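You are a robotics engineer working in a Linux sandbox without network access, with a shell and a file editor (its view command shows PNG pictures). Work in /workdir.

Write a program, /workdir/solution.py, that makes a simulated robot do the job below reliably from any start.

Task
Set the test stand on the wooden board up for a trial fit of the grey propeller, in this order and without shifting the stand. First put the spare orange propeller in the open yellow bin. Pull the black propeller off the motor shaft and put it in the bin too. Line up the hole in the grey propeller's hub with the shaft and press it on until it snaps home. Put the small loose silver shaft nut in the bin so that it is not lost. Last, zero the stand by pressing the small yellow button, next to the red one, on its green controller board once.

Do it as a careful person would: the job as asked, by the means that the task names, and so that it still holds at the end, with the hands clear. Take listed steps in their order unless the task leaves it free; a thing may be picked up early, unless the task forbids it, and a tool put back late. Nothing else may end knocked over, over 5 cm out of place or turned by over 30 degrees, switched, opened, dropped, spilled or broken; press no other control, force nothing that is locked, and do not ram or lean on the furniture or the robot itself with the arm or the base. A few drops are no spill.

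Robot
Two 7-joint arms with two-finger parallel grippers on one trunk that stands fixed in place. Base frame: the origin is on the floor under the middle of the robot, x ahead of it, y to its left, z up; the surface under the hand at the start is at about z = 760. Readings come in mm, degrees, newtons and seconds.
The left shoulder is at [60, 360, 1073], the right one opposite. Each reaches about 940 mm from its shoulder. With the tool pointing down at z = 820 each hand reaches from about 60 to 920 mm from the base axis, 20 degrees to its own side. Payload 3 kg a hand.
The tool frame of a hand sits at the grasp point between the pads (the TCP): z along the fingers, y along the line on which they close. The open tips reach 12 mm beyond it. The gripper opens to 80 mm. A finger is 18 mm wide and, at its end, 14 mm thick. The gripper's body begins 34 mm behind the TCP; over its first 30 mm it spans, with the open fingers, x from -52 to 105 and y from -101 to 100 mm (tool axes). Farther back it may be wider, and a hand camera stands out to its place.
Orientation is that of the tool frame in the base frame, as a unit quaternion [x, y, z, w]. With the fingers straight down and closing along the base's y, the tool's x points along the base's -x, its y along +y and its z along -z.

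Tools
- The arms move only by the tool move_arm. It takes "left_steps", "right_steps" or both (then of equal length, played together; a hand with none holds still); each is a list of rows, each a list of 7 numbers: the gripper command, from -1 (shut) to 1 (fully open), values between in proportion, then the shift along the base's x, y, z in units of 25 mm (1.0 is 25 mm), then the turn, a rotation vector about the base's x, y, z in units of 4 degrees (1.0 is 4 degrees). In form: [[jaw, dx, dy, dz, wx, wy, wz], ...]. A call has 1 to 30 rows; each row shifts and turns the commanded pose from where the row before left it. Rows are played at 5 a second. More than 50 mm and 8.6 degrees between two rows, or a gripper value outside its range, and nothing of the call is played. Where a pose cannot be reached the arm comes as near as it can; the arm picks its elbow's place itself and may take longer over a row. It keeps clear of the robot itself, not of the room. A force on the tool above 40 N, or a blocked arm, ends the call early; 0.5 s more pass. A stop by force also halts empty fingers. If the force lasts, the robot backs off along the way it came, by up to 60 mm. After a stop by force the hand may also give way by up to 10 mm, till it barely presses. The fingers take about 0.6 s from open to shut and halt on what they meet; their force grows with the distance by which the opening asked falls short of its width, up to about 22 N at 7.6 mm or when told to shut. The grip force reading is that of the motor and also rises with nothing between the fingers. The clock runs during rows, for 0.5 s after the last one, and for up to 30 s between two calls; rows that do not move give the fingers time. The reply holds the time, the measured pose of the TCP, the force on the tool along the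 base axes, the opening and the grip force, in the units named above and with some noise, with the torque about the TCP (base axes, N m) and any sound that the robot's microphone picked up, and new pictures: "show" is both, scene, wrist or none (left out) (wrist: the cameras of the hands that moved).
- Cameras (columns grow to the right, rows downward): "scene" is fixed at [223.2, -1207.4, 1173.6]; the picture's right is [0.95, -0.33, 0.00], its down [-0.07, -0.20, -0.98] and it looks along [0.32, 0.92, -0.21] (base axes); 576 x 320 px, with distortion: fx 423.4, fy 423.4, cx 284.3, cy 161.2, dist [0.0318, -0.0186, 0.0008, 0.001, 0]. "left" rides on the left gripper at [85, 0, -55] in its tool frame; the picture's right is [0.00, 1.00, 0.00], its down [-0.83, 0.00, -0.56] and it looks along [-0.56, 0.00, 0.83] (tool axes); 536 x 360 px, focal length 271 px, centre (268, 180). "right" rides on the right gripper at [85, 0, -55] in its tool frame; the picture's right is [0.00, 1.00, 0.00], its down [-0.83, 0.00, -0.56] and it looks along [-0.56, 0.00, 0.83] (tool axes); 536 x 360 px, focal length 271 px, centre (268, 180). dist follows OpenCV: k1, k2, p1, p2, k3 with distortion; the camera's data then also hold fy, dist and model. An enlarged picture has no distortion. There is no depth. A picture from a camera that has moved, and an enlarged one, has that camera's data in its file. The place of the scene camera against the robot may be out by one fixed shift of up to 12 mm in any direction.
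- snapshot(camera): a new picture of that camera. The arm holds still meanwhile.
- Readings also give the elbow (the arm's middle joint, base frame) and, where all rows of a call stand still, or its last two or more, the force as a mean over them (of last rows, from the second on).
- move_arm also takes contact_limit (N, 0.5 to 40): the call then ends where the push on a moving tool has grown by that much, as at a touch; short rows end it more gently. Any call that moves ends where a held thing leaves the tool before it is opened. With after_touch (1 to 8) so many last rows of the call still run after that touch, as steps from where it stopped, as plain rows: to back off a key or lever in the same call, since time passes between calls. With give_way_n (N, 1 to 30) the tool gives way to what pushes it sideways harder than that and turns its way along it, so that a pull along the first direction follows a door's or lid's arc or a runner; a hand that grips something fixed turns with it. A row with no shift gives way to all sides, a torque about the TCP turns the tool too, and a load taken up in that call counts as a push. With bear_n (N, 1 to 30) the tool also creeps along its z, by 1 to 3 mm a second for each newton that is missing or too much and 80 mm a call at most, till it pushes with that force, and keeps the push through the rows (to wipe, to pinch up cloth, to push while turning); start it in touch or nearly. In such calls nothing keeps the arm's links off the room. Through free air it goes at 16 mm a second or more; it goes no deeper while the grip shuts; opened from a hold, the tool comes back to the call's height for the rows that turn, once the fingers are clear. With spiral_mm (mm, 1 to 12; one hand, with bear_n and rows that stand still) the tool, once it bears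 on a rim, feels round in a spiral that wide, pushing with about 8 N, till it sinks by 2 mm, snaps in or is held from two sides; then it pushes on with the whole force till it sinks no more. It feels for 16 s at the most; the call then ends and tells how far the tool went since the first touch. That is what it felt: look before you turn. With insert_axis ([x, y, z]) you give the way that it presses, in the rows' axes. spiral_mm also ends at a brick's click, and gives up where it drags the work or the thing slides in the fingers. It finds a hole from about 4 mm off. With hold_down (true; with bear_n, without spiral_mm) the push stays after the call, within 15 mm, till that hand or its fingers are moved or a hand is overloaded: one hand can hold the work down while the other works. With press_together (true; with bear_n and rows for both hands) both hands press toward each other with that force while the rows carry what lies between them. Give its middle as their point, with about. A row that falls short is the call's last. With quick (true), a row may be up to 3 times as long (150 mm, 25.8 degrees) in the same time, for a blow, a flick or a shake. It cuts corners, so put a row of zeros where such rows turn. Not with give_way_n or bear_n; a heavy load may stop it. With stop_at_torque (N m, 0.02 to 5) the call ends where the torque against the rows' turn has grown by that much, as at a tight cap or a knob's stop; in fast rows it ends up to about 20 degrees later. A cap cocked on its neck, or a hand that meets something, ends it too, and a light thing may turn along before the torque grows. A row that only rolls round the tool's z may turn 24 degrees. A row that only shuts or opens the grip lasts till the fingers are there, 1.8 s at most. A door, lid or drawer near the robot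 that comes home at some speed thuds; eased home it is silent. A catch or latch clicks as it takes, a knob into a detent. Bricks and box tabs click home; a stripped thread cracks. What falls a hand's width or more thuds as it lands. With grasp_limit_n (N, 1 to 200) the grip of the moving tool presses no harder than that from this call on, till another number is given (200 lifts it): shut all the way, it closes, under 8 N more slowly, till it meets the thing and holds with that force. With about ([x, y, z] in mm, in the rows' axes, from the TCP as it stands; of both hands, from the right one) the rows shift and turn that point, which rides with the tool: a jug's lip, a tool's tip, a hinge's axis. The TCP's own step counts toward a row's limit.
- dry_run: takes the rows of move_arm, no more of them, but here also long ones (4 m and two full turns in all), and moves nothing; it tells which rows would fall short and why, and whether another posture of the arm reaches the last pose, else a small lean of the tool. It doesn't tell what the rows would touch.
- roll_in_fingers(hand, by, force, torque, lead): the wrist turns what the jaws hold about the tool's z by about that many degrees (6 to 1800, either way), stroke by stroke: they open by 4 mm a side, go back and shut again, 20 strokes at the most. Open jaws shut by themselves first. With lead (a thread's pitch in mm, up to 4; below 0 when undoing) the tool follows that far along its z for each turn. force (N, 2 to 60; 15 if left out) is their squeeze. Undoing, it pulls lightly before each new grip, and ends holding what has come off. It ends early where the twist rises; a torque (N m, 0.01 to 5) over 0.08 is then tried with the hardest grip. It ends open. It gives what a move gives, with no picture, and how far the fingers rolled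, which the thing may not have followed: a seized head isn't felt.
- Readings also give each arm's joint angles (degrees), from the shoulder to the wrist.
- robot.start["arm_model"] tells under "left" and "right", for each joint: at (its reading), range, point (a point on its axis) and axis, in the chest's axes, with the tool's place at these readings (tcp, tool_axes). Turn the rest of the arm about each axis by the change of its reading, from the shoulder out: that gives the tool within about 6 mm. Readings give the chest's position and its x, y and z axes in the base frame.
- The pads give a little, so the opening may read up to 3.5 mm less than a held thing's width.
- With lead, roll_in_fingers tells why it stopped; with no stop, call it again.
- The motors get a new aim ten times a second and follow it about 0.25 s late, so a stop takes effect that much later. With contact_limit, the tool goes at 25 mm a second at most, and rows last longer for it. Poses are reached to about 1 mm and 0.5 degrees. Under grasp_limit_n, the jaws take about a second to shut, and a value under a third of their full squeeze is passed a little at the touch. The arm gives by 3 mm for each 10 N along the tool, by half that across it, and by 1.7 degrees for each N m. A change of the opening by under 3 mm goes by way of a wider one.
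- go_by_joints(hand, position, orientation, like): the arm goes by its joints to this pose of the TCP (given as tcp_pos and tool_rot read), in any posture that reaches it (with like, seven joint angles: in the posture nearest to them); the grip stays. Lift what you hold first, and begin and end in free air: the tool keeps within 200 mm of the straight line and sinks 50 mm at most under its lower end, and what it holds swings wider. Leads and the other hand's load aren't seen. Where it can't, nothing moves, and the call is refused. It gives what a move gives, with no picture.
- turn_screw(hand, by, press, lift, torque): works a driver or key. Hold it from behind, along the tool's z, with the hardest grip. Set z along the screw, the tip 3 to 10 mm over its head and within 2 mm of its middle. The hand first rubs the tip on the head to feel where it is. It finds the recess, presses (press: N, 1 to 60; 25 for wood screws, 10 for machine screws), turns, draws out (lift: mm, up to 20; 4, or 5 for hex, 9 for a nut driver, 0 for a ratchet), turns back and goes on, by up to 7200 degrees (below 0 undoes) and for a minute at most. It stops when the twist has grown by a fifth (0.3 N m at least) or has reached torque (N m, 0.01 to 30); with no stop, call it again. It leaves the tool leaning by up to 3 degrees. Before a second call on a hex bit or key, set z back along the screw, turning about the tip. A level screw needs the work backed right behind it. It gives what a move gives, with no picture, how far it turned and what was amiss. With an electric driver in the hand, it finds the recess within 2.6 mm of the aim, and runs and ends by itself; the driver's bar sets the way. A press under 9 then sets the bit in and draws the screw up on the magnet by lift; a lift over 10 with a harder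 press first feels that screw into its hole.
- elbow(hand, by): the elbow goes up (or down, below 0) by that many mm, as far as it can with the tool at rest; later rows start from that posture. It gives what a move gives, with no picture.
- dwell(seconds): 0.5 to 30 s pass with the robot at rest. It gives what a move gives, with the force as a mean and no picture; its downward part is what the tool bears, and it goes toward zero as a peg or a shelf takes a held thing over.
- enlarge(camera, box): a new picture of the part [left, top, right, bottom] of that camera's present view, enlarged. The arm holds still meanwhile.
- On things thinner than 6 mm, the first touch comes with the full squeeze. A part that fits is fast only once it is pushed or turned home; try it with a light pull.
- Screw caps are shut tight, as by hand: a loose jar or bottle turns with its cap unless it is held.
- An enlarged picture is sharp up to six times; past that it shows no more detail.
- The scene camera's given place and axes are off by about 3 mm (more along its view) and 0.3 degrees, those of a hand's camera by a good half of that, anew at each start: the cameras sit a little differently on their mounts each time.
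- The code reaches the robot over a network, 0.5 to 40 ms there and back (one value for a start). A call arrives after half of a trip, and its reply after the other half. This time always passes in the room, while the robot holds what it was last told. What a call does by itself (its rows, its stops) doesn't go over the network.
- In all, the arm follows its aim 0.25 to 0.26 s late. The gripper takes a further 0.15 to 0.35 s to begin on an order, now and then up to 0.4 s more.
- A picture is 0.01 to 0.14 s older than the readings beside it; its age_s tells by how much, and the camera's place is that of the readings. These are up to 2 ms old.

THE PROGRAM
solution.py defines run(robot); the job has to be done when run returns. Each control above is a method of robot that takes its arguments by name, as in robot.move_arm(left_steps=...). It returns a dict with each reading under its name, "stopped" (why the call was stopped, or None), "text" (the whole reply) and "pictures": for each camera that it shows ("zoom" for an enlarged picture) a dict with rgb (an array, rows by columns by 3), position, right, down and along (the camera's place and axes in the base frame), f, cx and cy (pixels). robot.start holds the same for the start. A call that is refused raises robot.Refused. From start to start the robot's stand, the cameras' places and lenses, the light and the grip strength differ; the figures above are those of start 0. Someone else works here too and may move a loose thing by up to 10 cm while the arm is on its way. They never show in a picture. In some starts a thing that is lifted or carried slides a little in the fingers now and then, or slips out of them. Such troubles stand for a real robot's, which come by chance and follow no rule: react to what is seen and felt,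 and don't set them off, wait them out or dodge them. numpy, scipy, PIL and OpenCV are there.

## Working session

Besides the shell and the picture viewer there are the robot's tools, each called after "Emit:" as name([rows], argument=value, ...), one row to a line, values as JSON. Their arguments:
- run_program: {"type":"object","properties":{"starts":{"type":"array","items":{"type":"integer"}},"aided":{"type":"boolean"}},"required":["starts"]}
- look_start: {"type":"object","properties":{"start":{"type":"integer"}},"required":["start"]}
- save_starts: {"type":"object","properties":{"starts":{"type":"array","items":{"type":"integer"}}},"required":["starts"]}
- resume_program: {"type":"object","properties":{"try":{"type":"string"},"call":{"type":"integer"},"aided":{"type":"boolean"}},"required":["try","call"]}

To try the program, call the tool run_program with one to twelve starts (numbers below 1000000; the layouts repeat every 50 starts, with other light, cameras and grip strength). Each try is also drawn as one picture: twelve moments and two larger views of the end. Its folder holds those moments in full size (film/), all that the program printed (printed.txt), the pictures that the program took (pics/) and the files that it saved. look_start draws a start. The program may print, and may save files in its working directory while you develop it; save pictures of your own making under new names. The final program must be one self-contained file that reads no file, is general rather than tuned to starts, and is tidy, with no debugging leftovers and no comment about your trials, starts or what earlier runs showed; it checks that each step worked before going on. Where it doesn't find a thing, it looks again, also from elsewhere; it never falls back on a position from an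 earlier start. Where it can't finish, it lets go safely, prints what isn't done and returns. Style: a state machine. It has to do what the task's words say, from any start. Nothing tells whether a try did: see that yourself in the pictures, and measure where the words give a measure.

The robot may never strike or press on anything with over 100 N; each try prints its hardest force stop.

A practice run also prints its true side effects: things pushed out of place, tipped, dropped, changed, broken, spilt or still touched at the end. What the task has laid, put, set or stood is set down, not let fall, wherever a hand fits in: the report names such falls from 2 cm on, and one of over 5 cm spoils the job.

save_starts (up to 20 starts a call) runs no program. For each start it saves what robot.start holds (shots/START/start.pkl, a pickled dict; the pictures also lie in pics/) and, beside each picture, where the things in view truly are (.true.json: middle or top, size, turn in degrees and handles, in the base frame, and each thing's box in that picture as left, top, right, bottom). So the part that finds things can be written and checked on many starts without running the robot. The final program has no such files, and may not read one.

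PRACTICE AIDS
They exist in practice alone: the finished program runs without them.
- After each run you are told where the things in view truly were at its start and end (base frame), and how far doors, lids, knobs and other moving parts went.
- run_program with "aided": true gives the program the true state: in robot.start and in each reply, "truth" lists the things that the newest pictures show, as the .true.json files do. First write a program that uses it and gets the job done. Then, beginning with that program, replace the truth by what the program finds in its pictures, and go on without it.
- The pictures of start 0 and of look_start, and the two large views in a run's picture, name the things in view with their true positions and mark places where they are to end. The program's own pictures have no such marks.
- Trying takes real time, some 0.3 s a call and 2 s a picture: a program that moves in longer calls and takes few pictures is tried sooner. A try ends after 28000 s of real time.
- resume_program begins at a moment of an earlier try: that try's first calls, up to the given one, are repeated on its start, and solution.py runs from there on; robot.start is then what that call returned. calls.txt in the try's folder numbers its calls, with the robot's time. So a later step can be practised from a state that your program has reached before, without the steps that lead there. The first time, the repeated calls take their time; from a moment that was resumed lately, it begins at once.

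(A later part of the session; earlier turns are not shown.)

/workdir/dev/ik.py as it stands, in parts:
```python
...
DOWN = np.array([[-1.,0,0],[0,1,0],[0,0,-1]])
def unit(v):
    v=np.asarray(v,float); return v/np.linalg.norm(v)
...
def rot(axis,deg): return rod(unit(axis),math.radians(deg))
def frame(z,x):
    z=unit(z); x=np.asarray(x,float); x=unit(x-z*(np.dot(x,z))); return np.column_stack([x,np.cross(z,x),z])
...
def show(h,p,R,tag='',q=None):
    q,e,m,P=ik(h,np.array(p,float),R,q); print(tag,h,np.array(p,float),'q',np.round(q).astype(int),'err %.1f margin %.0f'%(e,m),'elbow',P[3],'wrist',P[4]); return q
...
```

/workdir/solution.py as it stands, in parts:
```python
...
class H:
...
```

```bash
cd /workdir; cat > dev/t1.py <<'E'
import sys; sys.path.insert(0,'dev')
from ik import *
Z=np.array([0,0,1.])
def cs(d): return math.cos(math.radians(d)),math.sin(math.radians(d))
def lean(e,n,d): c,s=cs(d); return frame(-n*c+e*s,e)
for off in([0,0,0],[-150,50,0],[0,50,0],[-150,0,0]):
    off=np.array(off,float); print('--- off',off)
    for h in('right','left'):
        for sg in(1,-1):
            e=np.array([0,sg,0.]); show(h,off+[550,180+48*sg,795],lean(e,Z,32),'nutbin cam%+d'%sg)
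    for h in('right','left'):
        for d in(0,-15,-25): show(h,off+[643,-170,773],lean(np.array([-1.,0,0]),Z,d),'nut %d'%d)
    for sg in(1,-1): show('right',off+[550,-270,775],lean(np.array([0,sg,0.]),Z,35),'orange cam%+d'%sg)
    for sg in(1,-1): show('left',off+[580,-50,775],lean(np.array([sg,0,0.]),Z,35),'grey cam%+d'%sg)
    for th,ph in((30,40),(35,40),(35,50)):
        c,s=cs(ph); show('right',off+[910,-233,800],lean(-np.array([c,s,0]),Z,-th),'button %d %d'%(th,ph))
    for g,t,sg in(('right','left',-1),('left','right',1)):
        e=np.array([-1.,0,0]); n=unit([0,sg,1]); d=unit([0,sg,-1]); H=off+[560,-110,860]
        show(g,H,lean(e,n,35),'give'); show(t,H+80*e,lean(e,-d,-27),'take')
    for h in('left','right'):
        for y in(-24,24): show(h,off+[470,180-y*1.5,856],rot(Z,y)@DOWN,'bin %d'%y)
E
python3 dev/t1.py
```

```text
--- off [0. 0. 0.]
nutbin cam+1 right [550. 228. 795.] q [51 53 -2 85 54 27 94] err 0.0 margin 25 elbow [ 251.9 -126.5 1196.7] wrist [462.2 113.2 967.4]
nutbin cam-1 right [550. 132. 795.] q [ 44  67  13  53 -31  89 -30] err 0.0 margin 32 elbow [ 278.5 -122.6 1123.7] wrist [ 506.3  176.9 1011. ]
nutbin cam+1 left [550. 228. 795.] q [ 17  29   5 123 -44  50 -33] err 0.0 margin 51 elbow [ 272.5  287.1 1310.2] wrist [ 502.1  180.9 1009.6]
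nutbin cam-1 left [550. 132. 795.] q [  9  28  13 128  64  27  51] err 0.0 margin 46 elbow [ 274.   306.6 1314. ] wrist [481.4 194.9 999.8]
nut 0 right [ 643. -170.  773.] q [ 13  38   5 111  -6  30  22] err 0.0 margin 61 elbow [ 312.2 -294.  1269.7] wrist [ 561.3 -202.8  980. ]
nut -15 right [ 643. -170.  773.] q [ 19  37  -3 120 -18   9  35] err 0.0 margin 42 elbow [ 302.5 -278.8 1276.2] wrist [ 520.1 -220.9  954.4]
nut -25 right [ 643. -170.  773.] q [ 34  39 -18 124 -21  -6  44] err 0.0 margin 27 elbow [ 290.6 -234.7 1267.4] wrist [ 497.9 -230.8  933.7]
nut 0 left [ 643. -170.  773.] q [ 37  71  10  49 -11  61  46] err 0.0 margin 28 elbow [ 309.9  151.1 1097.7] wrist [ 581.7 -106.9  980. ]
nut -15 left [ 643. -170.  773.] q [ 39  63   6  68 -24  41  59] err 0.0 margin 36 elbow [ 300.2  150.8 1145.3] wrist [545.1 -94.9 961.1]
nut -25 left [ 643. -170.  773.] q [ 45  60  -1  74 -32  31  70] err 0.0 margin 39 elbow [ 286.1  140.  1157.7] wrist [528.  -87.4 947.8]
orange cam+1 right [ 550. -270.  775.] q [  0  28   4 130  63  38  36] err 0.0 margin 44 elbow [ 282.  -354.3 1312.6] wrist [ 497.8 -330.7  985.2]
orange cam-1 right [ 550. -270.  775.] q [ 16  31   3 124 -49  49 -31] err 0.0 margin 50 elbow [ 283.1 -293.6 1302.1] wrist [ 504.5 -213.   987.8]
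grey cam+1 left [580. -50. 775.] q [ 30  43   8 106 -88  25 -64] err 0.0 margin 56 elbow [ 291.4  212.1 1249.9] wrist [492.8  29.1 966.7]
grey cam-1 left [580. -50. 775.] q [25 65 13 61  7 85 31] err 0.0 margin 34 elbow [ 341.8  207.6 1136.6] wrist [637.2  -4.1 987.6]
button 30 40 right [ 910. -233.  800.] q [  2  73   9  50  16  34 -48] err 0.0 margin 26 elbow [ 385.3 -334.5 1087. ] wrist [ 749.6 -281.8  950. ]
button 35 40 right [ 910. -233.  800.] q [  0  72  12  55  21  27 -55] err 0.0 margin 27 elbow [ 385.1 -340.1 1096. ] wrist [ 741.  -280.9  940.5]
button 35 50 right [ 910. -233.  800.] q [  0  74  12  48  24  37 -66] err 0.0 margin 25 elbow [ 386.  -342.5 1080.1] wrist [ 753.2 -294.6  949.1]
give right [ 560. -110.  860.] q [  6  37   8 103  41  78 -24] err 0.0 margin 62 elbow [ 312.8 -322.7 1276.5] wrist [ 612.8 -237.3 1037.8]
take left [ 480. -110.  860.] q [ 77  31 -27 117 152  19 -77] err 0.0 margin 12 elbow [ 148.   147.8 1305.3] wrist [ 368.8  -46.5 1044.9]
give left [ 560. -110.  860.] q [17 51 19 83 41 70 -6] err 0.0 margin 48 elbow [ 334.2  248.5 1211.3] wrist [ 607.    39.  1021.8]
take right [ 480. -110.  860.] q [ 22  11   7 144 138  29 -94] err 0.0 margin 26 elbow [ 186.7 -299.1 1367.8] wrist [ 392.1 -180.6 1054.7]
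bin -24 left [470. 216. 856.] q [ 12   6   7 150  -2  24  -3] err 0.0 margin 24 elbow [ 168.7  326.5 1379.3] wrist [ 387.6  246.9 1063. ]
bin 24 left [470. 144. 856.] q [ 17   9  10 145  -4  26  54] err 0.0 margin 29 elbow [ 181.9  307.1 1371.5] wrist [ 394.1  188.6 1063. ]
bin -24 right [470. 216. 856.] q [50 43  6 88 -5 49 82] err 0.0 margin 37 elbow [ 231.2 -145.6 1250.2] wrist [ 422.8  141.7 1063. ]
bin 24 right [470. 144. 856.] q [ 33  35  19 104 -16  44  37] err 0.0 margin 64 elbow [ 250.3 -202.9 1286.9] wrist [ 427.1   67.2 1063. ]
--- off [-150.   50.    0.]
nutbin cam+1 right [400. 278. 795.] q [64 47  0 97 63 15 95] err 0.0 margin 24 elbow [ 186.1 -102.1 1228.7] wrist [312.3 161.9 966.5]
nutbin cam-1 right [400. 182. 795.] q [ 48  57  21  72 -31  85 -14] err 0.0 margin 42 elbow [ 244.1 -111.8 1178.8] wrist [ 378.8  219.2 1015.8]
nutbin cam+1 left [400. 278. 795.] q [ 14  13   7 152 -52  41 -21] err 0.0 margin 22 elbow [ 203.6  312.7 1362.6] wrist [ 368.4  238.  1014.1]
nutbin cam-1 left [400. 182. 795.] q [ 13  13  11 153  89  27  28] err 0.0 margin 21 elbow [ 203.3  310.7 1362.4] wrist [ 358.3  226.  1011.6]
nut 0 right [ 493. -120.  773.] q [ 20  26   8 136 -11  18  37] err 0.0 margin 38 elbow [ 257.  -278.1 1320.3] wrist [ 422.7 -173.   980. ]
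nut -15 right [ 493. -120.  773.] q [ 43  27 -17 141 -35  -1  64] err 0.0 margin 32 elbow [ 235.2 -231.8 1317.1] wrist [ 401.8 -198.9  962.9]
nut -25 right [ 493. -120.  773.] q [ -26   40   49  136 -110   35  114] err 0.0 margin 5 elbow [ 307.4 -412.1 1279.7] wrist [ 438.2 -200.3  975.8]
nut 0 left [ 493. -120.  773.] q [ 36  43  13 103 -15  35  57] err 0.0 margin 56 elbow [ 273.   184.2 1247.5] wrist [445.6 -45.9 980. ]
nut -15 left [ 493. -120.  773.] q [ 48  41   0 109 -29  22  75] err 0.0 margin 44 elbow [ 239.3  159.4 1258.3] wrist [416.7 -35.2 966.8]
nut -25 left [ 493. -120.  773.] q [ 66  42 -18 112 -33  14  85] err 0.0 margin 34 elbow [ 194.4  123.9 1254.4] wrist [398.3 -32.4 957.2]
orange cam+1 right [ 400. -220.  775.] q [  8  16   7 153  89  32  20] err 0.0 margin 21 elbow [ 224.7 -324.9 1352.9] wrist [ 370.4 -270.8  992.1]
orange cam-1 right [ 400. -220.  775.] q [ 20  21  11 144 -48  47 -16] err 0.0 margin 30 elbow [ 230.3 -281.8 1340.5] wrist [ 376.1 -170.7  993.2]
grey cam+1 left [430.   0. 775.] q [  29   29   16  132 -104   31  -40] err 0.0 margin 42 elbow [ 243.1  232.8 1311.8] wrist [366.7  56.3 983.3]
grey cam-1 left [430.   0. 775.] q [ 22  39  17 110  11  60  30] err 0.0 margin 60 elbow [ 293.9  241.6 1267.9] wrist [486.   43.3 988.5]
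button 30 40 right [ 760. -183.  800.] q [ -2  48  19 103  18   6 -50] err 0.0 margin 39 elbow [ 346.9 -345.2 1228.3] wrist [ 599.9 -228.7  951.3]
button 35 40 right [ 760. -183.  800.] q [ -9  50  26 104  21   0 -58] err 0.0 margin 33 elbow [ 351.6 -367.4 1220. ] wrist [ 591.7 -227.1  942.6]
button 35 50 right [ 760. -183.  800.] q [ -7  49  25 101  37   9 -80] err 0.0 margin 42 elbow [ 349.9 -362.3 1223.4] wrist [ 609.1 -228.   960.7]
give right [410. -60. 860.] q [ 13  21  12 131  52  65 -29] err 0.0 margin 43 elbow [ 240.3 -302.3 1339.2] wrist [ 465.8 -180.6 1041.5]
take left [330. -60. 860.] q [134  36 -66 142 163  28 -64] err 0.1 margin 1 elbow [ -31.1  155.3 1310.7] wrist [ 201.6    2.1 1033.9]
give left [410. -60. 860.] q [ 18  29  19 120  55  59 -20] err 0.0 margin 54 elbow [ 261.7  266.  1312.1] wrist [ 461.1   71.8 1034.9]
take right [330. -60. 860.] q [  28    0   19  159  164   30 -110] err 7.9 margin 0 elbow [ 118.2 -298.4 1388.5] wrist [ 262.5 -141.5 1058.5]
bin -24 left [320. 266. 856.] q [ 12 -18  12 174  11  20 -11] err 48.9 margin 0 elbow [  36.5  347.4 1398.6] wrist [ 254.9  275.7 1080.1]
bin 24 left [320. 194. 856.] q [ 16 -12  20 172  12  19  48] err 0.0 margin 2 elbow [  61.4  330.1 1398.3] wrist [ 239.8  230.2 1063. ]
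bin -24 right [320. 266. 856.] q [67 38  1 97 -1 46 92] err 0.0 margin 27 elbow [ 161.2 -122.6 1273.2] wrist [ 286.9  184.4 1063. ]
bin 24 right [320. 194. 856.] q [ 42  31  24 113 -19  40  53] err 0.0 margin 61 elbow [ 206.4 -185.1 1306.8] wrist [ 300.5  108.2 1063. ]
--- off [ 0. 50.  0.]
nutbin cam+1 right [550. 278. 795.] q [ 58  60  -9  73  55  32 101] err 0.0 margin 18 elbow [ 238.8 -100.6 1158.9] wrist [463.5 154.3 961.8]
nutbin cam-1 right [550. 182. 795.] q [ 52  99 -16   6  -3 115 -39] err 144.6 margin 0 elbow [ 261.4 -137.   945.2] wrist [493.3 179.3 924. ]
nutbin cam+1 left [550. 278. 795.] q [ 14  27   3 127 -46  47 -35] err 0.0 margin 47 elbow [ 268.9  303.9 1317.8] wrist [ 499.7  229.5 1008.8]
nutbin cam-1 left [550. 182. 795.] q [  7  26   9 130  63  30  47] err 0.0 margin 44 elbow [ 270.   322.4 1320.4] wrist [ 485.5  240.9 1002.3]
nut 0 right [ 643. -120.  773.] q [ 16  41   6 107  -8  33  27] err 0.0 margin 58 elbow [ 314.8 -276.9 1259.7] wrist [ 564.8 -160.3  980. ]
nut -15 right [ 643. -120.  773.] q [ 23  39  -2 116 -21  12  42] err 0.0 margin 45 elbow [ 302.3 -260.8 1268.2] wrist [ 526.3 -179.   956. ]
nut -25 right [ 643. -120.  773.] q [ 38  41 -18 120 -27  -2  54] err 0.0 margin 31 elbow [ 285.4 -216.7 1261. ] wrist [ 508.2 -190.8  938.5]
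nut 0 left [ 643. -120.  773.] q [ 32  61  11  68 -12  52  45] err 0.0 margin 38 elbow [ 319.2  178.3 1153.6] wrist [580.6 -57.9 980. ]
nut -15 left [ 643. -120.  773.] q [ 36  56   5  81 -25  34  58] err 0.0 margin 43 elbow [ 303.6  171.8 1182.4] wrist [544.5 -45.3 960.9]
nut -25 left [ 643. -120.  773.] q [ 43  54  -4  86 -33  24  70] err 0.0 margin 45 elbow [ 285.8  154.9 1189.8] wrist [528.4 -37.3 947.9]
orange cam+1 right [ 550. -220.  775.] q [  3  29   7 130  66  34  39] err 0.0 margin 44 elbow [ 283.4 -337.9 1310.3] wrist [ 494.8 -282.6  983.9]
orange cam-1 right [ 550. -220.  775.] q [ 18  33   6 120 -46  53 -30] err 0.0 margin 54 elbow [ 285.9 -276.2 1293.5] wrist [ 506.3 -163.9  988.4]
grey cam+1 left [580.   0. 775.] q [ 26  40   8 112 -96  22 -59] err 0.0 margin 55 elbow [ 292.3  233.8 1264.9] wrist [498.5  75.3 970.6]
grey cam-1 left [580.   0. 775.] q [21 58 12 73  6 81 28] err 0.0 margin 41 elbow [ 343.9  231.8 1171.3] wrist [634.9  41.  989.2]
button 30 40 right [ 910. -183.  800.] q [  6  76   9  44  13  35 -43] err 0.0 margin 23 elbow [ 383.1 -312.6 1068.6] wrist [ 749.4 -240.   946.8]
button 35 40 right [ 910. -183.  800.] q [  4  74  12  50  17  27 -49] err 0.0 margin 25 elbow [ 383.7 -317.9 1081.6] wrist [ 740.1 -239.4  936.2]
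button 35 50 right [ 910. -183.  800.] q [  4  77  12  43  21  37 -61] err 0.0 margin 22 elbow [ 383.9 -320.  1063.4] wrist [ 752.2 -251.8  944.8]
give right [560. -60. 860.] q [  8  39  11 100  42  76 -20] err 0.0 margin 60 elbow [ 316.8 -307.6 1267.9] wrist [ 611.1 -191.8 1035. ]
take left [480. -60. 860.] q [ 64  24 -17 124 153  21 -87] err 0.0 margin 11 elbow [ 171.6  189.1 1328.1] wrist [ 382.5    7.  1051.3]
give left [560. -60. 860.] q [ 14  47  17  89  42  71 -11] err 0.0 margin 52 elbow [ 329.5  268.  1233.1] wrist [ 607.9   83.6 1026.3]
take right [480. -60. 860.] q [ 31  14   4 139 145  26 -96] err 0.0 margin 19 elbow [ 191.9 -275.6 1359.6] wrist [ 394.  -131.4 1055.2]
bin -24 left [470. 266. 856.] q [  9   4   4 153  -1  23 -11] err 0.0 margin 21 elbow [ 162.1  338.3 1382.6] wrist [ 384.4  286.4 1063. ]
bin 24 left [470. 194. 856.] q [ 14   7   8 149  -2  25  48] err 0.0 margin 25 elbow [ 172.3  320.8 1377.3] wrist [ 389.4  229.3 1063. ]
bin -24 right [470. 266. 856.] q [53 51  5 74 -5 56 83] err 0.0 margin 36 elbow [ 231.7 -118.4 1210.1] wrist [ 424.8  190.5 1063. ]
bin 24 right [470. 194. 856.] q [ 37  41  19  93 -17  48  39] err 0.0 margin 58 elbow [ 256.9 -177.5 1259. ] wrist [ 430.6  115.3 1063. ]
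--- off [-150.    0.    0.]
nutbin cam+1 right [400. 228. 795.] q [ 53  42  11 106  65   9  86] err 0.0 margin 33 elbow [ 210.8 -133.3 1253.4] wrist [312.2 122.9 973.4]
nutbin cam-1 right [400. 132. 795.] q [ 43  49  22  88 -32  78 -13] err 0.0 margin 50 elbow [ 252.8 -141.4 1220.3] wrist [ 380.7  168.9 1016.1]
nutbin cam+1 left [400. 228. 795.] q [ 18  15  11 148 -46  45 -20] err 0.0 margin 26 elbow [ 208.9  294.9 1356.4] wrist [ 370.1  188.5 1014.4]
nutbin cam-1 left [400. 132. 795.] q [ 16  16  15 149  93  23  31] err 0.0 margin 25 elbow [ 208.8  293.7 1356.2] wrist [ 355.   177.5 1010.6]
nut 0 right [ 493. -170.  773.] q [ 16  24   6 141  -9  16  30] err 0.0 margin 33 elbow [ 253.6 -295.1 1328. ] wrist [ 417.1 -214.5  980. ]
nut -15 right [ 493. -170.  773.] q [ 41  26 -20 146 -31  -6  55] err 0.0 margin 27 elbow [ 237.7 -244.8 1321.7] wrist [ 390.5 -242.   959.8]
nut -25 right [ 493. -170.  773.] q [ -45   48   59  140 -117   42  107] err 0.0 margin 12 elbow [ 297.3 -496.1 1251.5] wrist [ 429.4 -254.   971.7]
nut 0 left [ 493. -170.  773.] q [ 39  49  13  93 -15  40  60] err 0.0 margin 50 elbow [ 273.2  161.7 1221.1] wrist [448.4 -94.1 980. ]
nut -15 left [ 493. -170.  773.] q [ 50  46   2 100 -28  28  75] err 0.0 margin 44 elbow [ 240.9  141.5 1235. ] wrist [417.3 -85.  967. ]
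nut -25 left [ 493. -170.  773.] q [ 64  46 -13 103 -33  21  85] err 0.0 margin 34 elbow [ 202.3  114.5 1234.8] wrist [398.9 -82.3 957.5]
orange cam+1 right [ 400. -270.  775.] q [  4  16   3 154  82  34  18] err 0.0 margin 20 elbow [ 223.5 -343.5 1355.3] wrist [ 372.3 -320.3  992.5]
orange cam-1 right [ 400. -270.  775.] q [ 16  18   8 149 -54  44 -16] err 0.0 margin 25 elbow [ 226.5 -300.6 1347.7] wrist [ 375.2 -220.5  993. ]
grey cam+1 left [430. -50. 775.] q [ 33  32  17 126 -97  33 -45] err 0.0 margin 48 elbow [ 245.1  211.6 1297.6] wrist [362.5  11.9 980.5]
grey cam-1 left [430. -50. 775.] q [ 24  44  19 103  11  63  34] err 0.0 margin 55 elbow [ 299.1  222.4 1248. ] wrist [488.8  -1.  986.5]
button 30 40 right [ 760. -233.  800.] q [ -7  46  19 104  26   7 -61] err 0.0 margin 40 elbow [ 343.5 -365.3 1235. ] wrist [ 603.1 -263.9  958.2]
button 35 40 right [ 760. -233.  800.] q [-13  49  28 105  32   2 -71] err 0.0 margin 35 elbow [ 346.6 -388.1 1227.1] wrist [ 597.8 -260.3  953.4]
button 35 50 right [ 760. -233.  800.] q [ -9  47  22 101  46  13 -90] err 0.0 margin 46 elbow [ 344.6 -373.3 1232.7] wrist [ 616.4 -267.2  969.7]
give right [ 410. -110.  860.] q [ 10  19   8 134  49  68 -33] err 0.0 margin 40 elbow [ 234.2 -316.9 1345.9] wrist [ 468.  -226.5 1043.5]
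take left [ 330. -110.  860.] q [136  47 -65 135 157  26 -47] err 0.0 margin 7 elbow [ -71.9  127.9 1261.3] wrist [ 182.2  -44.2 1016.2]
give left [ 410. -110.  860.] q [ 20  33  22 114  54  56 -16] err 0.0 margin 60 elbow [ 272.3  249.7 1295.4] wrist [ 459.4   27.3 1031.2]
take right [ 330. -110.  860.] q [  21   -5   21  165  160   33 -104] err 0.0 margin 4 elbow [  97.8 -314.4 1394.2] wrist [ 255.4 -187.1 1057.7]
bin -24 left [320. 216. 856.] q [ 17 -14  15 174  11  19  -2] err 4.2 margin 0 elbow [  55.9  338.7 1399. ] wrist [ 240.1  247.6 1064.3]
bin 24 left [320. 144. 856.] q [ 20  -7  22 167   8  20  58] err 0.0 margin 7 elbow [  82.1  319.2 1396.4] wrist [ 247.1  193.3 1063. ]
bin -24 right [320. 216. 856.] q [ 63  31   3 109  -2  40  91] err 0.0 margin 28 elbow [ 162.3 -151.1 1302.3] wrist [ 285.9  134.8 1063. ]
bin 24 right [320. 144. 856.] q [ 38  24  24 123 -17  35  50] err 0.0 margin 51 elbow [ 195.8 -210.9 1329.9] wrist [ 296.3   59.2 1063. ]
```

```bash
cd /workdir; grep -h "propeller" runs/012_start0/printed.txt | head -8; cat shots/0/pics/000_right.true.json | head -c 1500; echo; cat > dev/t2.py <<'E'
import sys; sys.path.insert(0,'dev')
from ik import *
Z=np.array([0,0,1.])
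def cs(d): return math.cos(math.radians(d)),math.sin(math.radians(d))
def lean(e,n,d): c,s=cs(d); return frame(-n*c+e*s,e)
for H in([410,-60,870],[480,-110,870],[560,-110,870]):
  for yaw in(25,40,55):
    for g,t,sg in(('right','left',-1),('left','right',1)):
        Q=rot(Z,sg*yaw)
        e=Q@np.array([-1.,0,0]); n=Q@unit([0,sg,1]); d=Q@unit([0,sg,-1]); H=np.array(H)
        show(g,H,lean(e,n,35),'give%d'%yaw); show(t,H+80*e,lean(e,-d,-27),'take%d'%yaw)
E
python3 dev/t2.py
```

```text
{'name': 'grey propeller', 'centre': [581.0, -53.0, 964.0], 'size': [203.0, 19.0, 9.0], 'yaw': 0.0, 'tilt': 0, 'foot_top_z': [960.0, 969.0]} (array([581.2, -53.3, 975.2]), array([[-0.82, -0.  , -0.57],
{'name': 'grey propeller', 'centre': [796.0, -82.0, 874.0], 'size': [203.0, 19.0, 9.0], 'yaw': 46.0, 'tilt': 90, 'foot_top_z': [797.0, 951.0]}
{'name': 'grey propeller', 'centre': [810.0, -97.0, 874.0], 'size': [203.0, 19.0, 9.0], 'yaw': 46.0, 'tilt': 90, 'foot_top_z': [796.0, 953.0]} {'name': 'motor bell', 'centre': [827.0, -113.0, 874.0], 'moves': 'turns', 'axis': [-0.72, 0.69, 0.0], 'pivot': [841.0, -126.0, 874.0], 'now': -2.8, 'shut_open': [0.0, 360.0]}
{'name': 'grey propeller', 'centre': [811.0, -97.0, 875.0], 'size': [203.0, 19.0, 9.0], 'yaw': 46.0, 'tilt': 90, 'foot_top_z': [796.0, 953.0]} {'name': 'motor bell', 'centre': [827.0, -113.0, 875.0], 'moves': 'turns', 'axis': [-0.72, 0.69, 0.0], 'pivot': [841.0, -126.0, 874.0], 'now': -2.7, 'shut_open': [0.0, 360.0]}
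{"time_s": 0.0, "things": [{"name": "orange propeller", "centre": [550.0, -270.0, 765.0], "size": [178.0, 21.0, 10.0], "yaw": -90.0, "tilt": 0, "foot_top_z": [760.0, 770.0], "box": [190, 112, 298, 124]}, {"name": "parts bin", "centre": [550.0, 180.0, 822.0], "size": [150.0, 235.0, 125.0], "yaw": -90.0, "tilt": 0, "foot_top_z": [760.0, 885.0], "handles": [[436.0, 180.0, 825.0]], "box": [448, 39, 536, 219]}, {"name": "motor bell", "centre": [827.0, -113.0, 874.0], "moves": "turns", "axis": [-0.72, 0.69, 0.0], "pivot": [841.0, -126.0, 874.0], "now": 0.0, "shut_open": [0.0, 360.0], "box": [321, 269, 346, 289]}, {"name": "black propeller", "centre": [811.0, -97.0, 874.0], "size": [159.0, 154.0, 9.0], "yaw": -134.0, "tilt": 90, "foot_top_z": [798.0, 951.0], "box": [306, 224, 378, 331]}, {"name": "spinner nut", "centre": [643.0, -170.0, 765.0], "size": [10.0, 10.0, 13.0], "yaw": -90.0, "tilt": 90, "foot_top_z": [760.0, 770.0], "box": [298, 162, 304, 170]}, {"name": "grey propeller", "centre": [580.0, -50.0, 765.0], "size": [203.0, 19.0, 9.0], "yaw": 0.0, "tilt": 0, "foot_top_z": [760.0, 769.0], "box": [360, 71, 390, 182]}, {"name": "pliers", "centre": [785.0, 217.0, 768.0], "size": [173.0, 40.0, 16.0], "yaw": -8.0, "tilt": 1, "foot_top_z": [758.0, 777.0], "handles": [[746.0, 230.0, 767.0]], "box": [462, 208, 485, 253]}, {"name": "marker pen", "centre": [460.0, -450.0, 769.0], "size": [135.0, 20.0, 18.0], "yaw": -90.0, "tilt": 0, "foot_top_z": [760.0, 778.0], "box": [67, 52, 166, 67]
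give25 right [410. -60. 870.] q [ 14  13  11 142  77  54 -29] err 0.0 margin 32 elbow [ 200.  -307.6 1363.4] wrist [ 409.2 -193.2 1051.2]
take25 left [337.5 -26.2 870. ] q [ 32   8  19 147 136  28 -94] err 0.0 margin 27 elbow [ 148.5  271.7 1374.8] wrist [ 287.3   74.9 1064.5]
give25 left [410. -60. 870.] q [ 20  21  20 131  82  44 -23] err 0.0 margin 43 elbow [ 225.   269.9 1340.2] wrist [ 403.    78.7 1046.9]
take25 right [337.5 -93.8 870. ] q [ 24  -3  13 163 120  38 -91] err 0.0 margin 11 elbow [ 109.  -318.5 1393.3] wrist [ 282.4 -195.2 1063.1]
give40 right [410. -60. 870.] q [ 16  10  12 147  95  47 -31] err 0.0 margin 27 elbow [ 181.4 -306.3 1371.4] wrist [ 377.7 -187.3 1052.6]
take40 left [348.7  -8.6 870. ] q [ 26   8  19 148 108  36 -85] err 0.0 margin 26 elbow [ 158.2  282.3 1374.8] wrist [ 314.2  106.6 1060.1]
give40 left [410. -60. 870.] q [ 22  19  21 134 103  36 -28] err 0.0 margin 40 elbow [ 209.6  266.3 1347.9] wrist [ 373.8   68.9 1050.7]
take40 right [ 348.7 -111.4  870. ] q [ 19  -1   9 160  95  46 -87] err 0.0 margin 14 elbow [ 126.9 -323.9 1390.7] wrist [ 316.8 -225.5 1061.2]
give55 right [410. -60. 870.] q [ 19   7  14 150 115  40 -36] err 0.0 margin 24 elbow [ 166.6 -303.  1376.4] wrist [ 352.1 -173.9 1055.1]
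take55 left [364.1   5.5 870. ] q [ 22  11  17 145  85  45 -81] err 0.0 margin 29 elbow [ 177.6  288.4 1369.3] wrist [ 356.   129.6 1057.4]
give55 left [410. -60. 870.] q [ 28  17  19 135 127  30 -37] err 0.0 margin 37 elbow [ 196.5  258.2 1351.8] wrist [ 354.    53.8 1055.8]
take55 right [ 364.1 -125.5  870. ] q [ 14   3   7 154  74  53 -86] err 0.0 margin 20 elbow [ 154.  -326.3 1384. ] wrist [ 361.5 -245.  1060.6]
give25 right [ 480. -110.  870.] q [  8  18   7 133  66  60 -26] err 0.0 margin 41 elbow [ 233.2 -324.2 1347.6] wrist [ 476.7 -245.4 1049.6]
take25 left [407.5 -76.2 870. ] q [ 31  18  19 132 126  24 -88] err 0.0 margin 38 elbow [ 195.   246.5 1348. ] wrist [ 347.8   25.7 1061.4]
give25 left [ 480. -110.  870.] q [ 18  32  23 115  72  42 -13] err 0.0 margin 59 elbow [ 270.8  257.4 1300.5] wrist [ 464.6   37.9 1038.8]
take25 right [ 407.5 -143.8  870. ] q [ 15   1   6 157 103  42 -87] err 0.0 margin 17 elbow [ 143.5 -327.6 1387.1] wrist [ 346.5 -245.8 1061. ]
give40 right [ 480. -110.  870.] q [ 10  15   8 139  82  51 -27] err 0.0 margin 35 elbow [ 214.  -322.1 1358.6] wrist [ 442.9 -239.3 1050.3]
take40 left [418.7 -58.6 870. ] q [ 23  19  21 133  99  32 -78] err 0.0 margin 41 elbow [ 208.7  264.1 1347.6] wrist [ 375.    61.2 1055.3]
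give40 left [ 480. -110.  870.] q [ 20  30  24 119  91  32 -19] err 0.0 margin 55 elbow [ 256.7  252.8 1310.8] wrist [ 432.6   24.9 1043.6]
take40 right [ 418.7 -161.4  870. ] q [ 11   5   4 152  81  50 -85] err 0.0 margin 22 elbow [ 165.2 -334.7 1381.2] wrist [ 383.4 -277.  1059.7]
give55 right [ 480. -110.  870.] q [ 12  12   9 144 101  44 -30] err 0.0 margin 30 elbow [ 197.7 -317.6 1366.1] wrist [ 414.7 -224.7 1052.2]
take55 left [434.1 -44.5 870. ] q [ 19  21  19 130  77  43 -73] err 0.0 margin 44 elbow [ 227.3  273.4 1339.9] wrist [ 418.4   87.2 1051.7]
give55 left [ 480. -110.  870.] q [ 25  28  22 119 116  24 -29] err 0.0 margin 48 elbow [ 242.9  240.3 1315.8] wrist [ 412.8    5.  1051.2]
take55 right [ 434.1 -175.5  870. ] q [  8  10   2 145  63  59 -84] err 0.0 margin 29 elbow [ 193.4 -339.2 1370.5] wrist [ 429.8 -296.4 1059.7]
give25 right [ 560. -110.  870.] q [  5  28   8 118  60  63 -21] err 0.0 margin 56 elbow [ 276.5 -328.3 1315.5] wrist [ 550.9 -250.8 1045.2]
take25 left [487.5 -76.2 870. ] q [ 24  25  21 122 110  22 -78] err 0.0 margin 52 elbow [ 236.2  250.7 1325.5] wrist [ 414.5   28.1 1055.4]
give25 left [ 560. -110.  870.] q [ 15  41  22 101  61  46  -5] err 0.0 margin 58 elbow [ 306.4  260.6 1263.1] wrist [ 539.3   45.5 1031.2]
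take25 right [ 487.5 -143.8  870. ] q [ 11  10   6 144  95  42 -81] err 0.0 margin 30 elbow [ 192.7 -324.6 1369.4] wrist [ 418.8 -247.1 1057.6]
give40 right [ 560. -110.  870.] q [  6  23   8 126  75  53 -21] err 0.0 margin 48 elbow [ 257.8 -325.6 1330.6] wrist [ 515.2 -243.3 1045.5]
take40 left [498.7 -58.6 870. ] q [ 18  26  21 122  86  33 -70] err 0.0 margin 52 elbow [ 249.1  268.  1323.1] wrist [ 445.8   67.1 1048.9]
give40 left [ 560. -110.  870.] q [ 16  38  24 107  77  33  -9] err 0.0 margin 61 elbow [ 293.2  258.4 1278. ] wrist [ 502.6   32.2 1034.5]
take40 right [ 498.7 -161.4  870. ] q [  7  14   4 139  75  52 -79] err 0.0 margin 35 elbow [ 213.7 -334.4 1360.1] wrist [ 456.8 -280.2 1056.4]
give55 right [ 560. -110.  870.] q [  8  20   9 131  92  44 -23] err 0.0 margin 43 elbow [ 241.9 -319.6 1341.2] wrist [ 485.4 -226.4 1047.4]
take55 left [514.1 -44.5 870. ] q [ 15  29  18 117  66  46 -66] err 0.0 margin 57 elbow [ 268.3  277.4 1310.8] wrist [ 493.   94. 1046.]
give55 left [ 560. -110.  870.] q [ 18  36  25 108  99  22 -17] err 0.0 margin 55 elbow [ 282.6  248.6 1284.6] wrist [ 477.6    8.6 1042.4]
take55 right [ 514.1 -175.5  870. ] q [  5  19   3 130  58  62 -80] err 0.0 margin 44 elbow [ 240.5 -341.2 1344.6] wrist [ 504.6 -300.9 1056.5]
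```

```bash
cd /workdir; cat > dev/lib1.py <<'E'
import math, pickle
import numpy as np, cv2
from scipy.spatial.transform import Rotation
np.set_printoptions(precision=1,suppress=True,linewidth=200)
UP=np.array([0,0,1.]); DOWN=np.diag([-1.,1,-1])
CAM_P=np.array([85.,0,-55]); CAM_A=np.array([-0.562,0,0.8271])
def unit(v):
    v=np.asarray(v,float); return v/np.linalg.norm(v)
def rot(axis,deg): return Rotation.from_rotvec(unit(axis)*math.radians(deg)).as_matrix()
def rotvec(R): return np.degrees(Rotation.from_matrix(R).as_rotvec())
def cs(d): return math.cos(math.radians(d)),math.sin(math.radians(d))
def heading(d): return np.array([*cs(d),0.])
def frame(z,x):
    z=unit(z); x=np.asarray(x,float); x=unit(x-z*(np.dot(x,z))); return np.column_stack([x,np.cross(z,x),z])
def lean(e,n,d):
    c,s=cs(d); return frame(-n*c+e*s,e)
class Arm:
    def __init__(s,robot,name):
        s.robot=robot; s.name=name; s.side=1 if name=='left' else -1; s.jaw=1.; s.read(robot.start); s.aim=(s.p,s.R)
    def read(s,r):
        n=s.name; s.last=r
        s.p=np.array(r[n+'_tcp_pos'],float); s.R=Rotation.from_quat(r[n+'_tool_rot']).as_matrix()
        s.width=r[n+'_gripper_width']; s.grip=r[n+'_finger_force']; s.force=np.array(r[n+'_contact_force']); s.q=np.array(r[n+'_joint angles'])
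    def split(s,p,R):
        z=R[:,2]; ax=np.cross(-UP,z); t=ax/max(np.linalg.norm(ax),1e-9)*math.acos(np.clip(-z[2],-1,1))
        F=Rotation.from_rotvec(t).as_matrix().T@R@DOWN
        yaw=math.degrees(math.atan2(F[1,0],F[0,0]))
        mid=math.degrees(math.atan2(p[1]-360*s.side,p[0]-60))-45*s.side
        return np.r_[np.degrees(t),(yaw-mid+180)%360-180+mid]
    def rows(s,start,p,R,step,turn=7):
        p0,R0=start; a,b=s.split(p0,R0),s.split(p,R)
        n=max(1,math.ceil(max(np.linalg.norm(p-p0)/step,np.linalg.norm(b-a)/turn*1.1)))
        out=[]; prev=R0
        for i in range(1,n+1):
            m=a+(b-a)*i/n; Q=Rotation.from_rotvec(np.radians(m[:3])).as_matrix()@rot(UP,m[3])@DOWN
            out.append([s.jaw,*((p-p0)/n/25),*(rotvec(Q@prev.T)/4)]); prev=Q
        return out
    def go(s,p=None,R=None,width=None,step=40,hold=1,tag='',**k):
        p=s.aim[0] if p is None else np.asarray(p,float); R=s.aim[1] if R is None else R
        if width is not None: s.jaw=width/40-1
        rows=s.rows(s.aim,p,R,step)+[[s.jaw,0,0,0,0,0,0]]*hold
        rows=[[float(x) for x in r] for r in rows]
        while rows:
            r=s.robot.move_arm(**{s.name+'_steps':rows[:30]},**k); rows=rows[30:]; s.read(r)
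            if r['stopped']: break
        s.aim=(s.p,s.R) if r['stopped'] or 'out of reach' in r['text'] else (p,R)
        print('%.0f'%r['t'],tag,s.name,p,'err',s.p-p,'%.1f'%np.linalg.norm(rotvec(s.R@R.T)),'F',s.force,'w',s.width,s.grip,'J',np.round(s.q).astype(int),r['stopped'] or '',extra(r))
        return r
    def settle(s,p,R=None,tol=.8,**k):
        R=s.aim[1] if R is None else R
        s.go(p,R,**k)
        for i in range(3):
            if np.linalg.norm(s.p-p)<tol: break
            s.aim=(s.p,s.R); s.go(p,R,tag='fix')
    def shot(s,name,P=None,mag=1):
        if mag==1: r=s.robot.snapshot(camera=s.name); pic=r['pictures'][s.name]
        else:
            d=s.R.T@(P-s.p)-CAM_P; z=d@CAM_A
            u=268+270.8*d[1]/z; v=180+270.8*(d@np.cross(CAM_A,[0,1,0]))/z; w=536/mag; h=360/mag
            u=min(max(u,w/2),536-w/2); v=min(max(v,h/2),360-h/2)
            r=s.robot.enlarge(camera=s.name,box=[int(u-w/2),int(v-h/2),int(u+w/2),int(v+h/2)]); pic=r['pictures']['zoom']
        s.read(r) if s.name+'_tcp_pos' in r else None
        pickle.dump(dict(pic,read={k:v for k,v in r.items() if k!='pictures'}),open(name+'.pkl','wb')); cv2.imwrite(name+'.png',pic['rgb'][:,:,::-1])
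        return r
    def look(s,target,dist,R,**k):
        return s.go(np.asarray(target,float)-dist*(R@CAM_A)-R@CAM_P,R,**k)
def extra(r):
    return ' | '.join(l for l in r['text'].split('\n') if not l.startswith(('left_','right_','chest','t:')) and 'joints allow' not in l)
def truth(r,name):
    for t in r.get('truth',[]):
        if t['name']==name: return t
def scene(robot,name,box=None):
    r=robot.snapshot(camera='scene') if box is None else robot.enlarge(camera='scene',box=box)
    cv2.imwrite(name+'.png',r['pictures']['scene' if box is None else 'zoom']['rgb'][:,:,::-1]); return r
E
cat > dev/e9.py <<'E'
G=np.array([-6.25,0,9.3])
def park(A):
    A.go([A.aim[0][0],A.aim[0][1],max(A.aim[0][2],1000)],hold=0)
    A.go([480,A.side*380,1080],DOWN,hold=0)
def pick(A,hub,e,name):
    R=lean(e,UP,35); P=hub-R@G
    A.go(P+[0,0,220],R,width=32)
    A.shot(name+'_above')
    A.settle(P+[0,0,10],R)
    A.shot(name+'_near',hub,3)
    A.go(P-[0,0,8],step=2,contact_limit=3,hold=0)
    A.settle(np.r_[P[:2],A.p[2]+1])
    A.go(width=0,hold=4)
    A.go(P+[0,0,90],step=20); A.shot(name+'_held')
def hand_over(A,B,H,L,name):
    sg=A.side; Q=rot(UP,sg*48)
    e=Q@np.array([-1.,0,0]); n=Q@unit([0,sg,1]); d=Q@unit([0,sg,-1])
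    Rg=lean(e,n,35); Rt=lean(e,-d,-27)
    A.go([A.p[0],A.p[1],H[2]+60]); A.go(H-Rg@G+[0,0,60],Rg); A.settle(H-Rg@G)
    K=H+e*(L/2-16); Pt=K-Rt@[0,0,4.]
    B.go(Pt-70*d+[0,0,100],Rt,width=36); B.go(Pt-50*d)
    B.shot(name+'_t0'); r=A.shot(name+'_g0'); print(truth(r,name+' propeller'))
    B.settle(Pt,step=10)
    B.shot(name+'_t1'); scene(A.robot,name+'_s1',[200,110,400,260])
    B.go(width=0,hold=4); A.go(tag='giver')
    A.go(width=32,hold=3); A.go(A.p+50*n,step=15)
    r=B.shot(name+'_t2'); print(truth(r,name+' propeller'))
    park(A)
def place(B,bin_,L,name,yaw,off):
    u=heading(yaw); R=lean(-u,UP,0)
    reach=(L-16)*cs(25)[0]
    P=bin_-u*(reach/2-6)+off; P[2]=760+125-34+5
    B.go([B.p[0],B.p[1],1010]); B.go([P[0],P[1],1010],R)
    r=B.shot(name+'_p0'); print(truth(r,name+' propeller'))
    B.settle(P+[0,0,25],step=20)
    B.go(P,step=3,contact_limit=4)
    r=B.shot(name+'_p1'); print(truth(r,name+' propeller'))
    B.go(width=14,hold=4); B.go(P+[0,0,120])
    r=B.shot(name+'_p2'); print(truth(r,name+' propeller'),truth(r,'parts bin'))
    park(B)
def run(robot):
    Lf,Rt=Arm(robot,'left'),Arm(robot,'right')
    off=np.array(truth(robot.start,'parts bin')['centre'])-[550,180,822]; off[2]=0
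    bin_=off+[550,180,760]; H=off+[560,-120,860]
    print(robot.dry_run(left_steps=[[1,0,0,-4,0,0,0],[1,30,0,0,0,0,0]]))
    print(robot.dry_run(left_steps=[[1,0,0,-4,0,0,0]]))
    park(Lf)
    pick(Rt,off+[550,-270,765],np.array([0,-1.,0]),'orange')
    hand_over(Rt,Lf,H,178,'orange')
    place(Lf,bin_,178,'orange',180+20,np.zeros(3))
    C=off+[811.3,-97.3,874.]; a=heading(136); b=heading(46)*cs(44)[0]+UP*cs(44)[1]
    RS=lean(-b,a,35); P=C+1.5*a-RS@G
    Lf.go(P+50*a+[0,0,150],RS,width=32); Lf.go(P+40*a); Lf.shot('black_near',C,3)
    Lf.settle(P,step=8); Lf.go(width=0,hold=4); Lf.go(P+30*a,step=3); Lf.shot('black_held')
    Lf.go(P+60*a+[0,0,60])
    hand_over(Lf,Rt,H,215,'black')
    place(Rt,bin_,215,'black',24,np.zeros(3))
    pick(Lf,off+[580,-50,764.5],np.array([-1.,0,0]),'grey')
    Lf.go(P+60*a+[0,0,80],RS); Lf.go(P+40*a); Lf.shot('grey_s0',C+20*a,3); Lf.settle(P+17*a,step=8); Lf.shot('grey_s1',C+20*a,4)
    r=robot.move_arm(left_steps=[[-1,0,0,0,0,0,0]]*5,bear_n=4,spiral_mm=2,insert_axis=[float(x) for x in -a]); Lf.read(r); Lf.aim=(Lf.p,Lf.R)
    print(extra(r),(Lf.p-P)@a)
    Lf.go(width=32,hold=3); Lf.go(Lf.p+40*a,step=10); r=Lf.shot('grey_s2',C,3); print(truth(r,'grey propeller'))
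    Lf.go(Lf.p+20*a+[0,0,120]); park(Lf)
    # nut
    N=off+[643,-170,765]; A=Rt
    A.go(N+[0,0,200],DOWN,width=30); A.settle(N+[0,0,18]); A.shot('nut_near',N,3); A.go(N,step=2,contact_limit=3,hold=0); A.settle(np.r_[N[:2],A.p[2]+1]); A.go(width=0,hold=4)
    A.go(N+[0,0,200]); R=lean(np.array([0,1.,0]),UP,32); Pn=bin_+[0,48,36]
    A.go(Pn-R[:,2]*150+[0,0,40],R); A.go(Pn-R[:,2]*130); A.shot('nut_p0'); A.go(Pn-R[:,2]*30,step=15,contact_limit=5); A.go(Pn,step=4,contact_limit=3); r=A.shot('nut_p1'); print(truth(r,'spinner nut'))
    A.go(width=22,hold=3); A.go(Pn-R[:,2]*130,step=15); r=A.shot('nut_p2'); print(truth(r,'spinner nut'),truth(r,'parts bin'))
    A.go(A.p+[0,0,80])
    # button
    Bt=off+[910,-233,786]; f=heading(40); l=heading(130); R=lean(-f,UP,-32)
    Pb=Bt-2.5*f-4*l-R@[9,0,12]
    A.go([600,-260,1020],DOWN,width=0); A.go(Pb+[-30,-30,160],R); A.shot('b0',Bt,3); A.settle(Pb+[0,0,8],step=20); A.shot('b1',Bt,3); Lf.look(Bt,400,rot(UP,-60)@rot([0,1,0],-10)@DOWN) if 0 else None
    for i in range(14):
        r=A.go(Pb+[0,0,3-i*.7],hold=2)
        if A.force[2]>5 or 'heard' in r['text']: break
    A.go(Pb+[0,0,15],step=5); A.shot('b2',Bt,3); A.go(Pb+[-30,-30,160]); park(A)
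E
cat dev/lib1.py dev/e9.py > solution.py
```

```text
(no output)
```

Emit:
run_program(starts=[0], aided=true)

```text
start 0: the program ran to its end; ended at 234 s after 159 calls; force stops 0; side effects: orange propeller was let fall 4 cm into its place; spinner nut was let fall 2 cm into its place; picture: runs/013_start0/film.png
truly, at the start (base frame, mm): orange propeller middle [550.0, -270.0, 765.0], turned -90.0 degrees; parts bin middle [550.0, 180.0, 822.0], turned -90.0 degrees; motor bell middle [827.0, -113.0, 874.0], turned to 0.0 degrees (shut 0.0, open 360.0); black propeller middle [811.0, -97.0, 874.0], turned -134.0 degrees; spinner nut middle [643.0, -170.0, 765.0], turned -90.0 degrees; grey propeller middle [580.0, -50.0, 765.0], turned 0.0 degrees; pliers middle [785.0, 217.0, 768.0], turned -8.0 degrees; marker pen middle [460.0, -450.0, 769.0], turned -90.0 degrees
truly, at the end (base frame, mm): parts bin middle [550.0, 180.0, 822.0], turned -90.0 degrees; motor bell middle [827.0, -113.0, 874.0], turned to -5.0 degrees (shut 0.0, open 360.0); spinner nut middle [550.0, 241.0, 769.0], turned 180.0 degrees; marker pen middle [460.0, -450.0, 769.0], turned -90.0 degrees; 4 mm hex key middle [730.0, -465.0, 762.0], turned -70.0 degrees; plug adapter middle [781.0, 347.0, 764.0], turned -75.0 degrees
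truly, parts that move: motor bell turns from 0 (shut) to 360 (open) degrees: 0 at the start, -5 to 0 on the way, -5 at the end; zero button slides from 0 (shut) to 1 (open) mm: -0 at the start, -0 to -0 on the way, -0 at the end; record button slides from 0 (shut) to 1 (open) mm: -0 at the start, -0 to -0 on the way, -0 at the end
-0.2  1.8] 0.4 F [0.6 0.7 0.8] w 21.9 0.1 J [ -12   61   64  102  -50   31 -202]  
{'name': 'spinner nut', 'centre': [550.0, 241.0, 769.0], 'size': [10.0, 10.0, 13.0], 'yaw': 180.0, 'tilt': 90, 'foot_top_z': [764.0, 774.0]} {'name': 'parts bin', 'centre': [550.0, 180.0, 822.0], 'size': [150.0, 235.0, 125.0], 'yaw': -90.0, 'tilt': 0, 'foot_top_z': [760.0, 885.0], 'handles': [[436.0, 180.0, 825.0]]}
203  right [549.3 158.9 988. ] err [-1.8 -2.4  3.3] 0.4 F [-0.5 -0.4  0.1] w 21.9 0.0 J [ -16   56   72  103  -45   38 -203]  
213  right [ 600. -260. 1020.] err [0.3 2.9 0.2] 0.4 F [0.3 0.  0.2] w 0.2 16.1 J [-29   4  40 122  -3  54  14]  
215  right [ 881.6 -266.9  960.9] err [1.9 3.4 0.3] 0.3 F [-0.9 -0.2 -0.4] w 0.2 16.1 J [-23  55  41  73 -19  35 -31]  
218  right [ 911.6 -236.9  808.9] err [-0.4  1.3 -1.7] 0.2 F [ 0.6  0.4 -0.5] w 0.2 16.9 J [-12  77  36  52 -20  32 -35]  
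219 fix right [ 911.6 -236.9  808.9] err [ 0.4 -0.1  0.9] 0.4 F [-0.2  1.   0.1] w 0.2 16.7 J [-12  77  36  52 -20  32 -35]  
220 fix right [ 911.6 -236.9  808.9] err [-0.2 -0.2 -0.4] 0.4 F [0.5 0.5 1.4] w 0.2 17.0 J [-12  77  35  52 -20  32 -35]  
221  right [ 911.6 -236.9  803.9] err [-0.1  0.8  0.6] 0.4 F [ 0.3  0.  -0.2] w 0.2 16.6 J [-12  78  35  51 -20  33 -35]  
222  right [ 911.6 -236.9  803.2] err [-0.   0.8  0.2] 0.4 F [-0.2  0.4 -0.5] w 0.2 16.5 J [-12  78  35  51 -20  33 -35]  
223  right [ 911.6 -236.9  802.5] err [-0.   0.6 -0.3] 0.5 F [ 0.  -0.2  0.2] w 0.2 17.0 J [-11  78  35  51 -20  33 -35]  
224  right [ 911.6 -236.9  801.8] err [-0.   0.6  0.4] 0.4 F [-0.9 -0.7 -0.2] w 0.2 16.4 J [-12  78  35  51 -20  33 -35]  
225  right [ 911.6 -236.9  801.1] err [-0.1  0.7  0.2] 0.4 F [ 1.1  1.2 -0.7] w 0.2 15.9 J [-11  78  35  51 -20  33 -35]  
226  right [ 911.6 -236.9  800.4] err [0.4 1.3 0.1] 0.4 F [-0.6 -0.6  0. ] w 0.2 15.9 J [-11  78  35  50 -20  33 -35]  
228  right [ 911.6 -236.9  799.7] err [-0.   0.5  0.5] 0.5 F [-0.5  0.1  1.2] w 0.2 16.1 J [-11  78  35  50 -20  32 -35]  heard: click, click
229  right [ 911.6 -236.9  815.9] err [-0.6  0.8 -0.3] 0.5 F [-0.4  0.7  0.4] w 0.2 16.1 J [-12  76  35  53 -20  33 -34]  
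231  right [ 881.6 -266.9  960.9] err [ 0.7  0.6 -2.6] 0.4 F [-0.7  0.3  0.5] w 0.2 16.6 J [-24  56  41  73 -20  36 -31]  
232  right [ 881.6 -266.9 1000. ] err [ 0.4  1.9 -1.4] 0.4 F [-0.3  0.  -0.5] w 0.2 16.4 J [-24  53  42  72 -18  39 -31]  
234  right [ 480. -380. 1080.] err [-2.   1.4  0.2] 0.4 F [-1.1 -0.9  0.6] w 0.2 16.7 J [-50 -32  43 140  23  66 -21]
```

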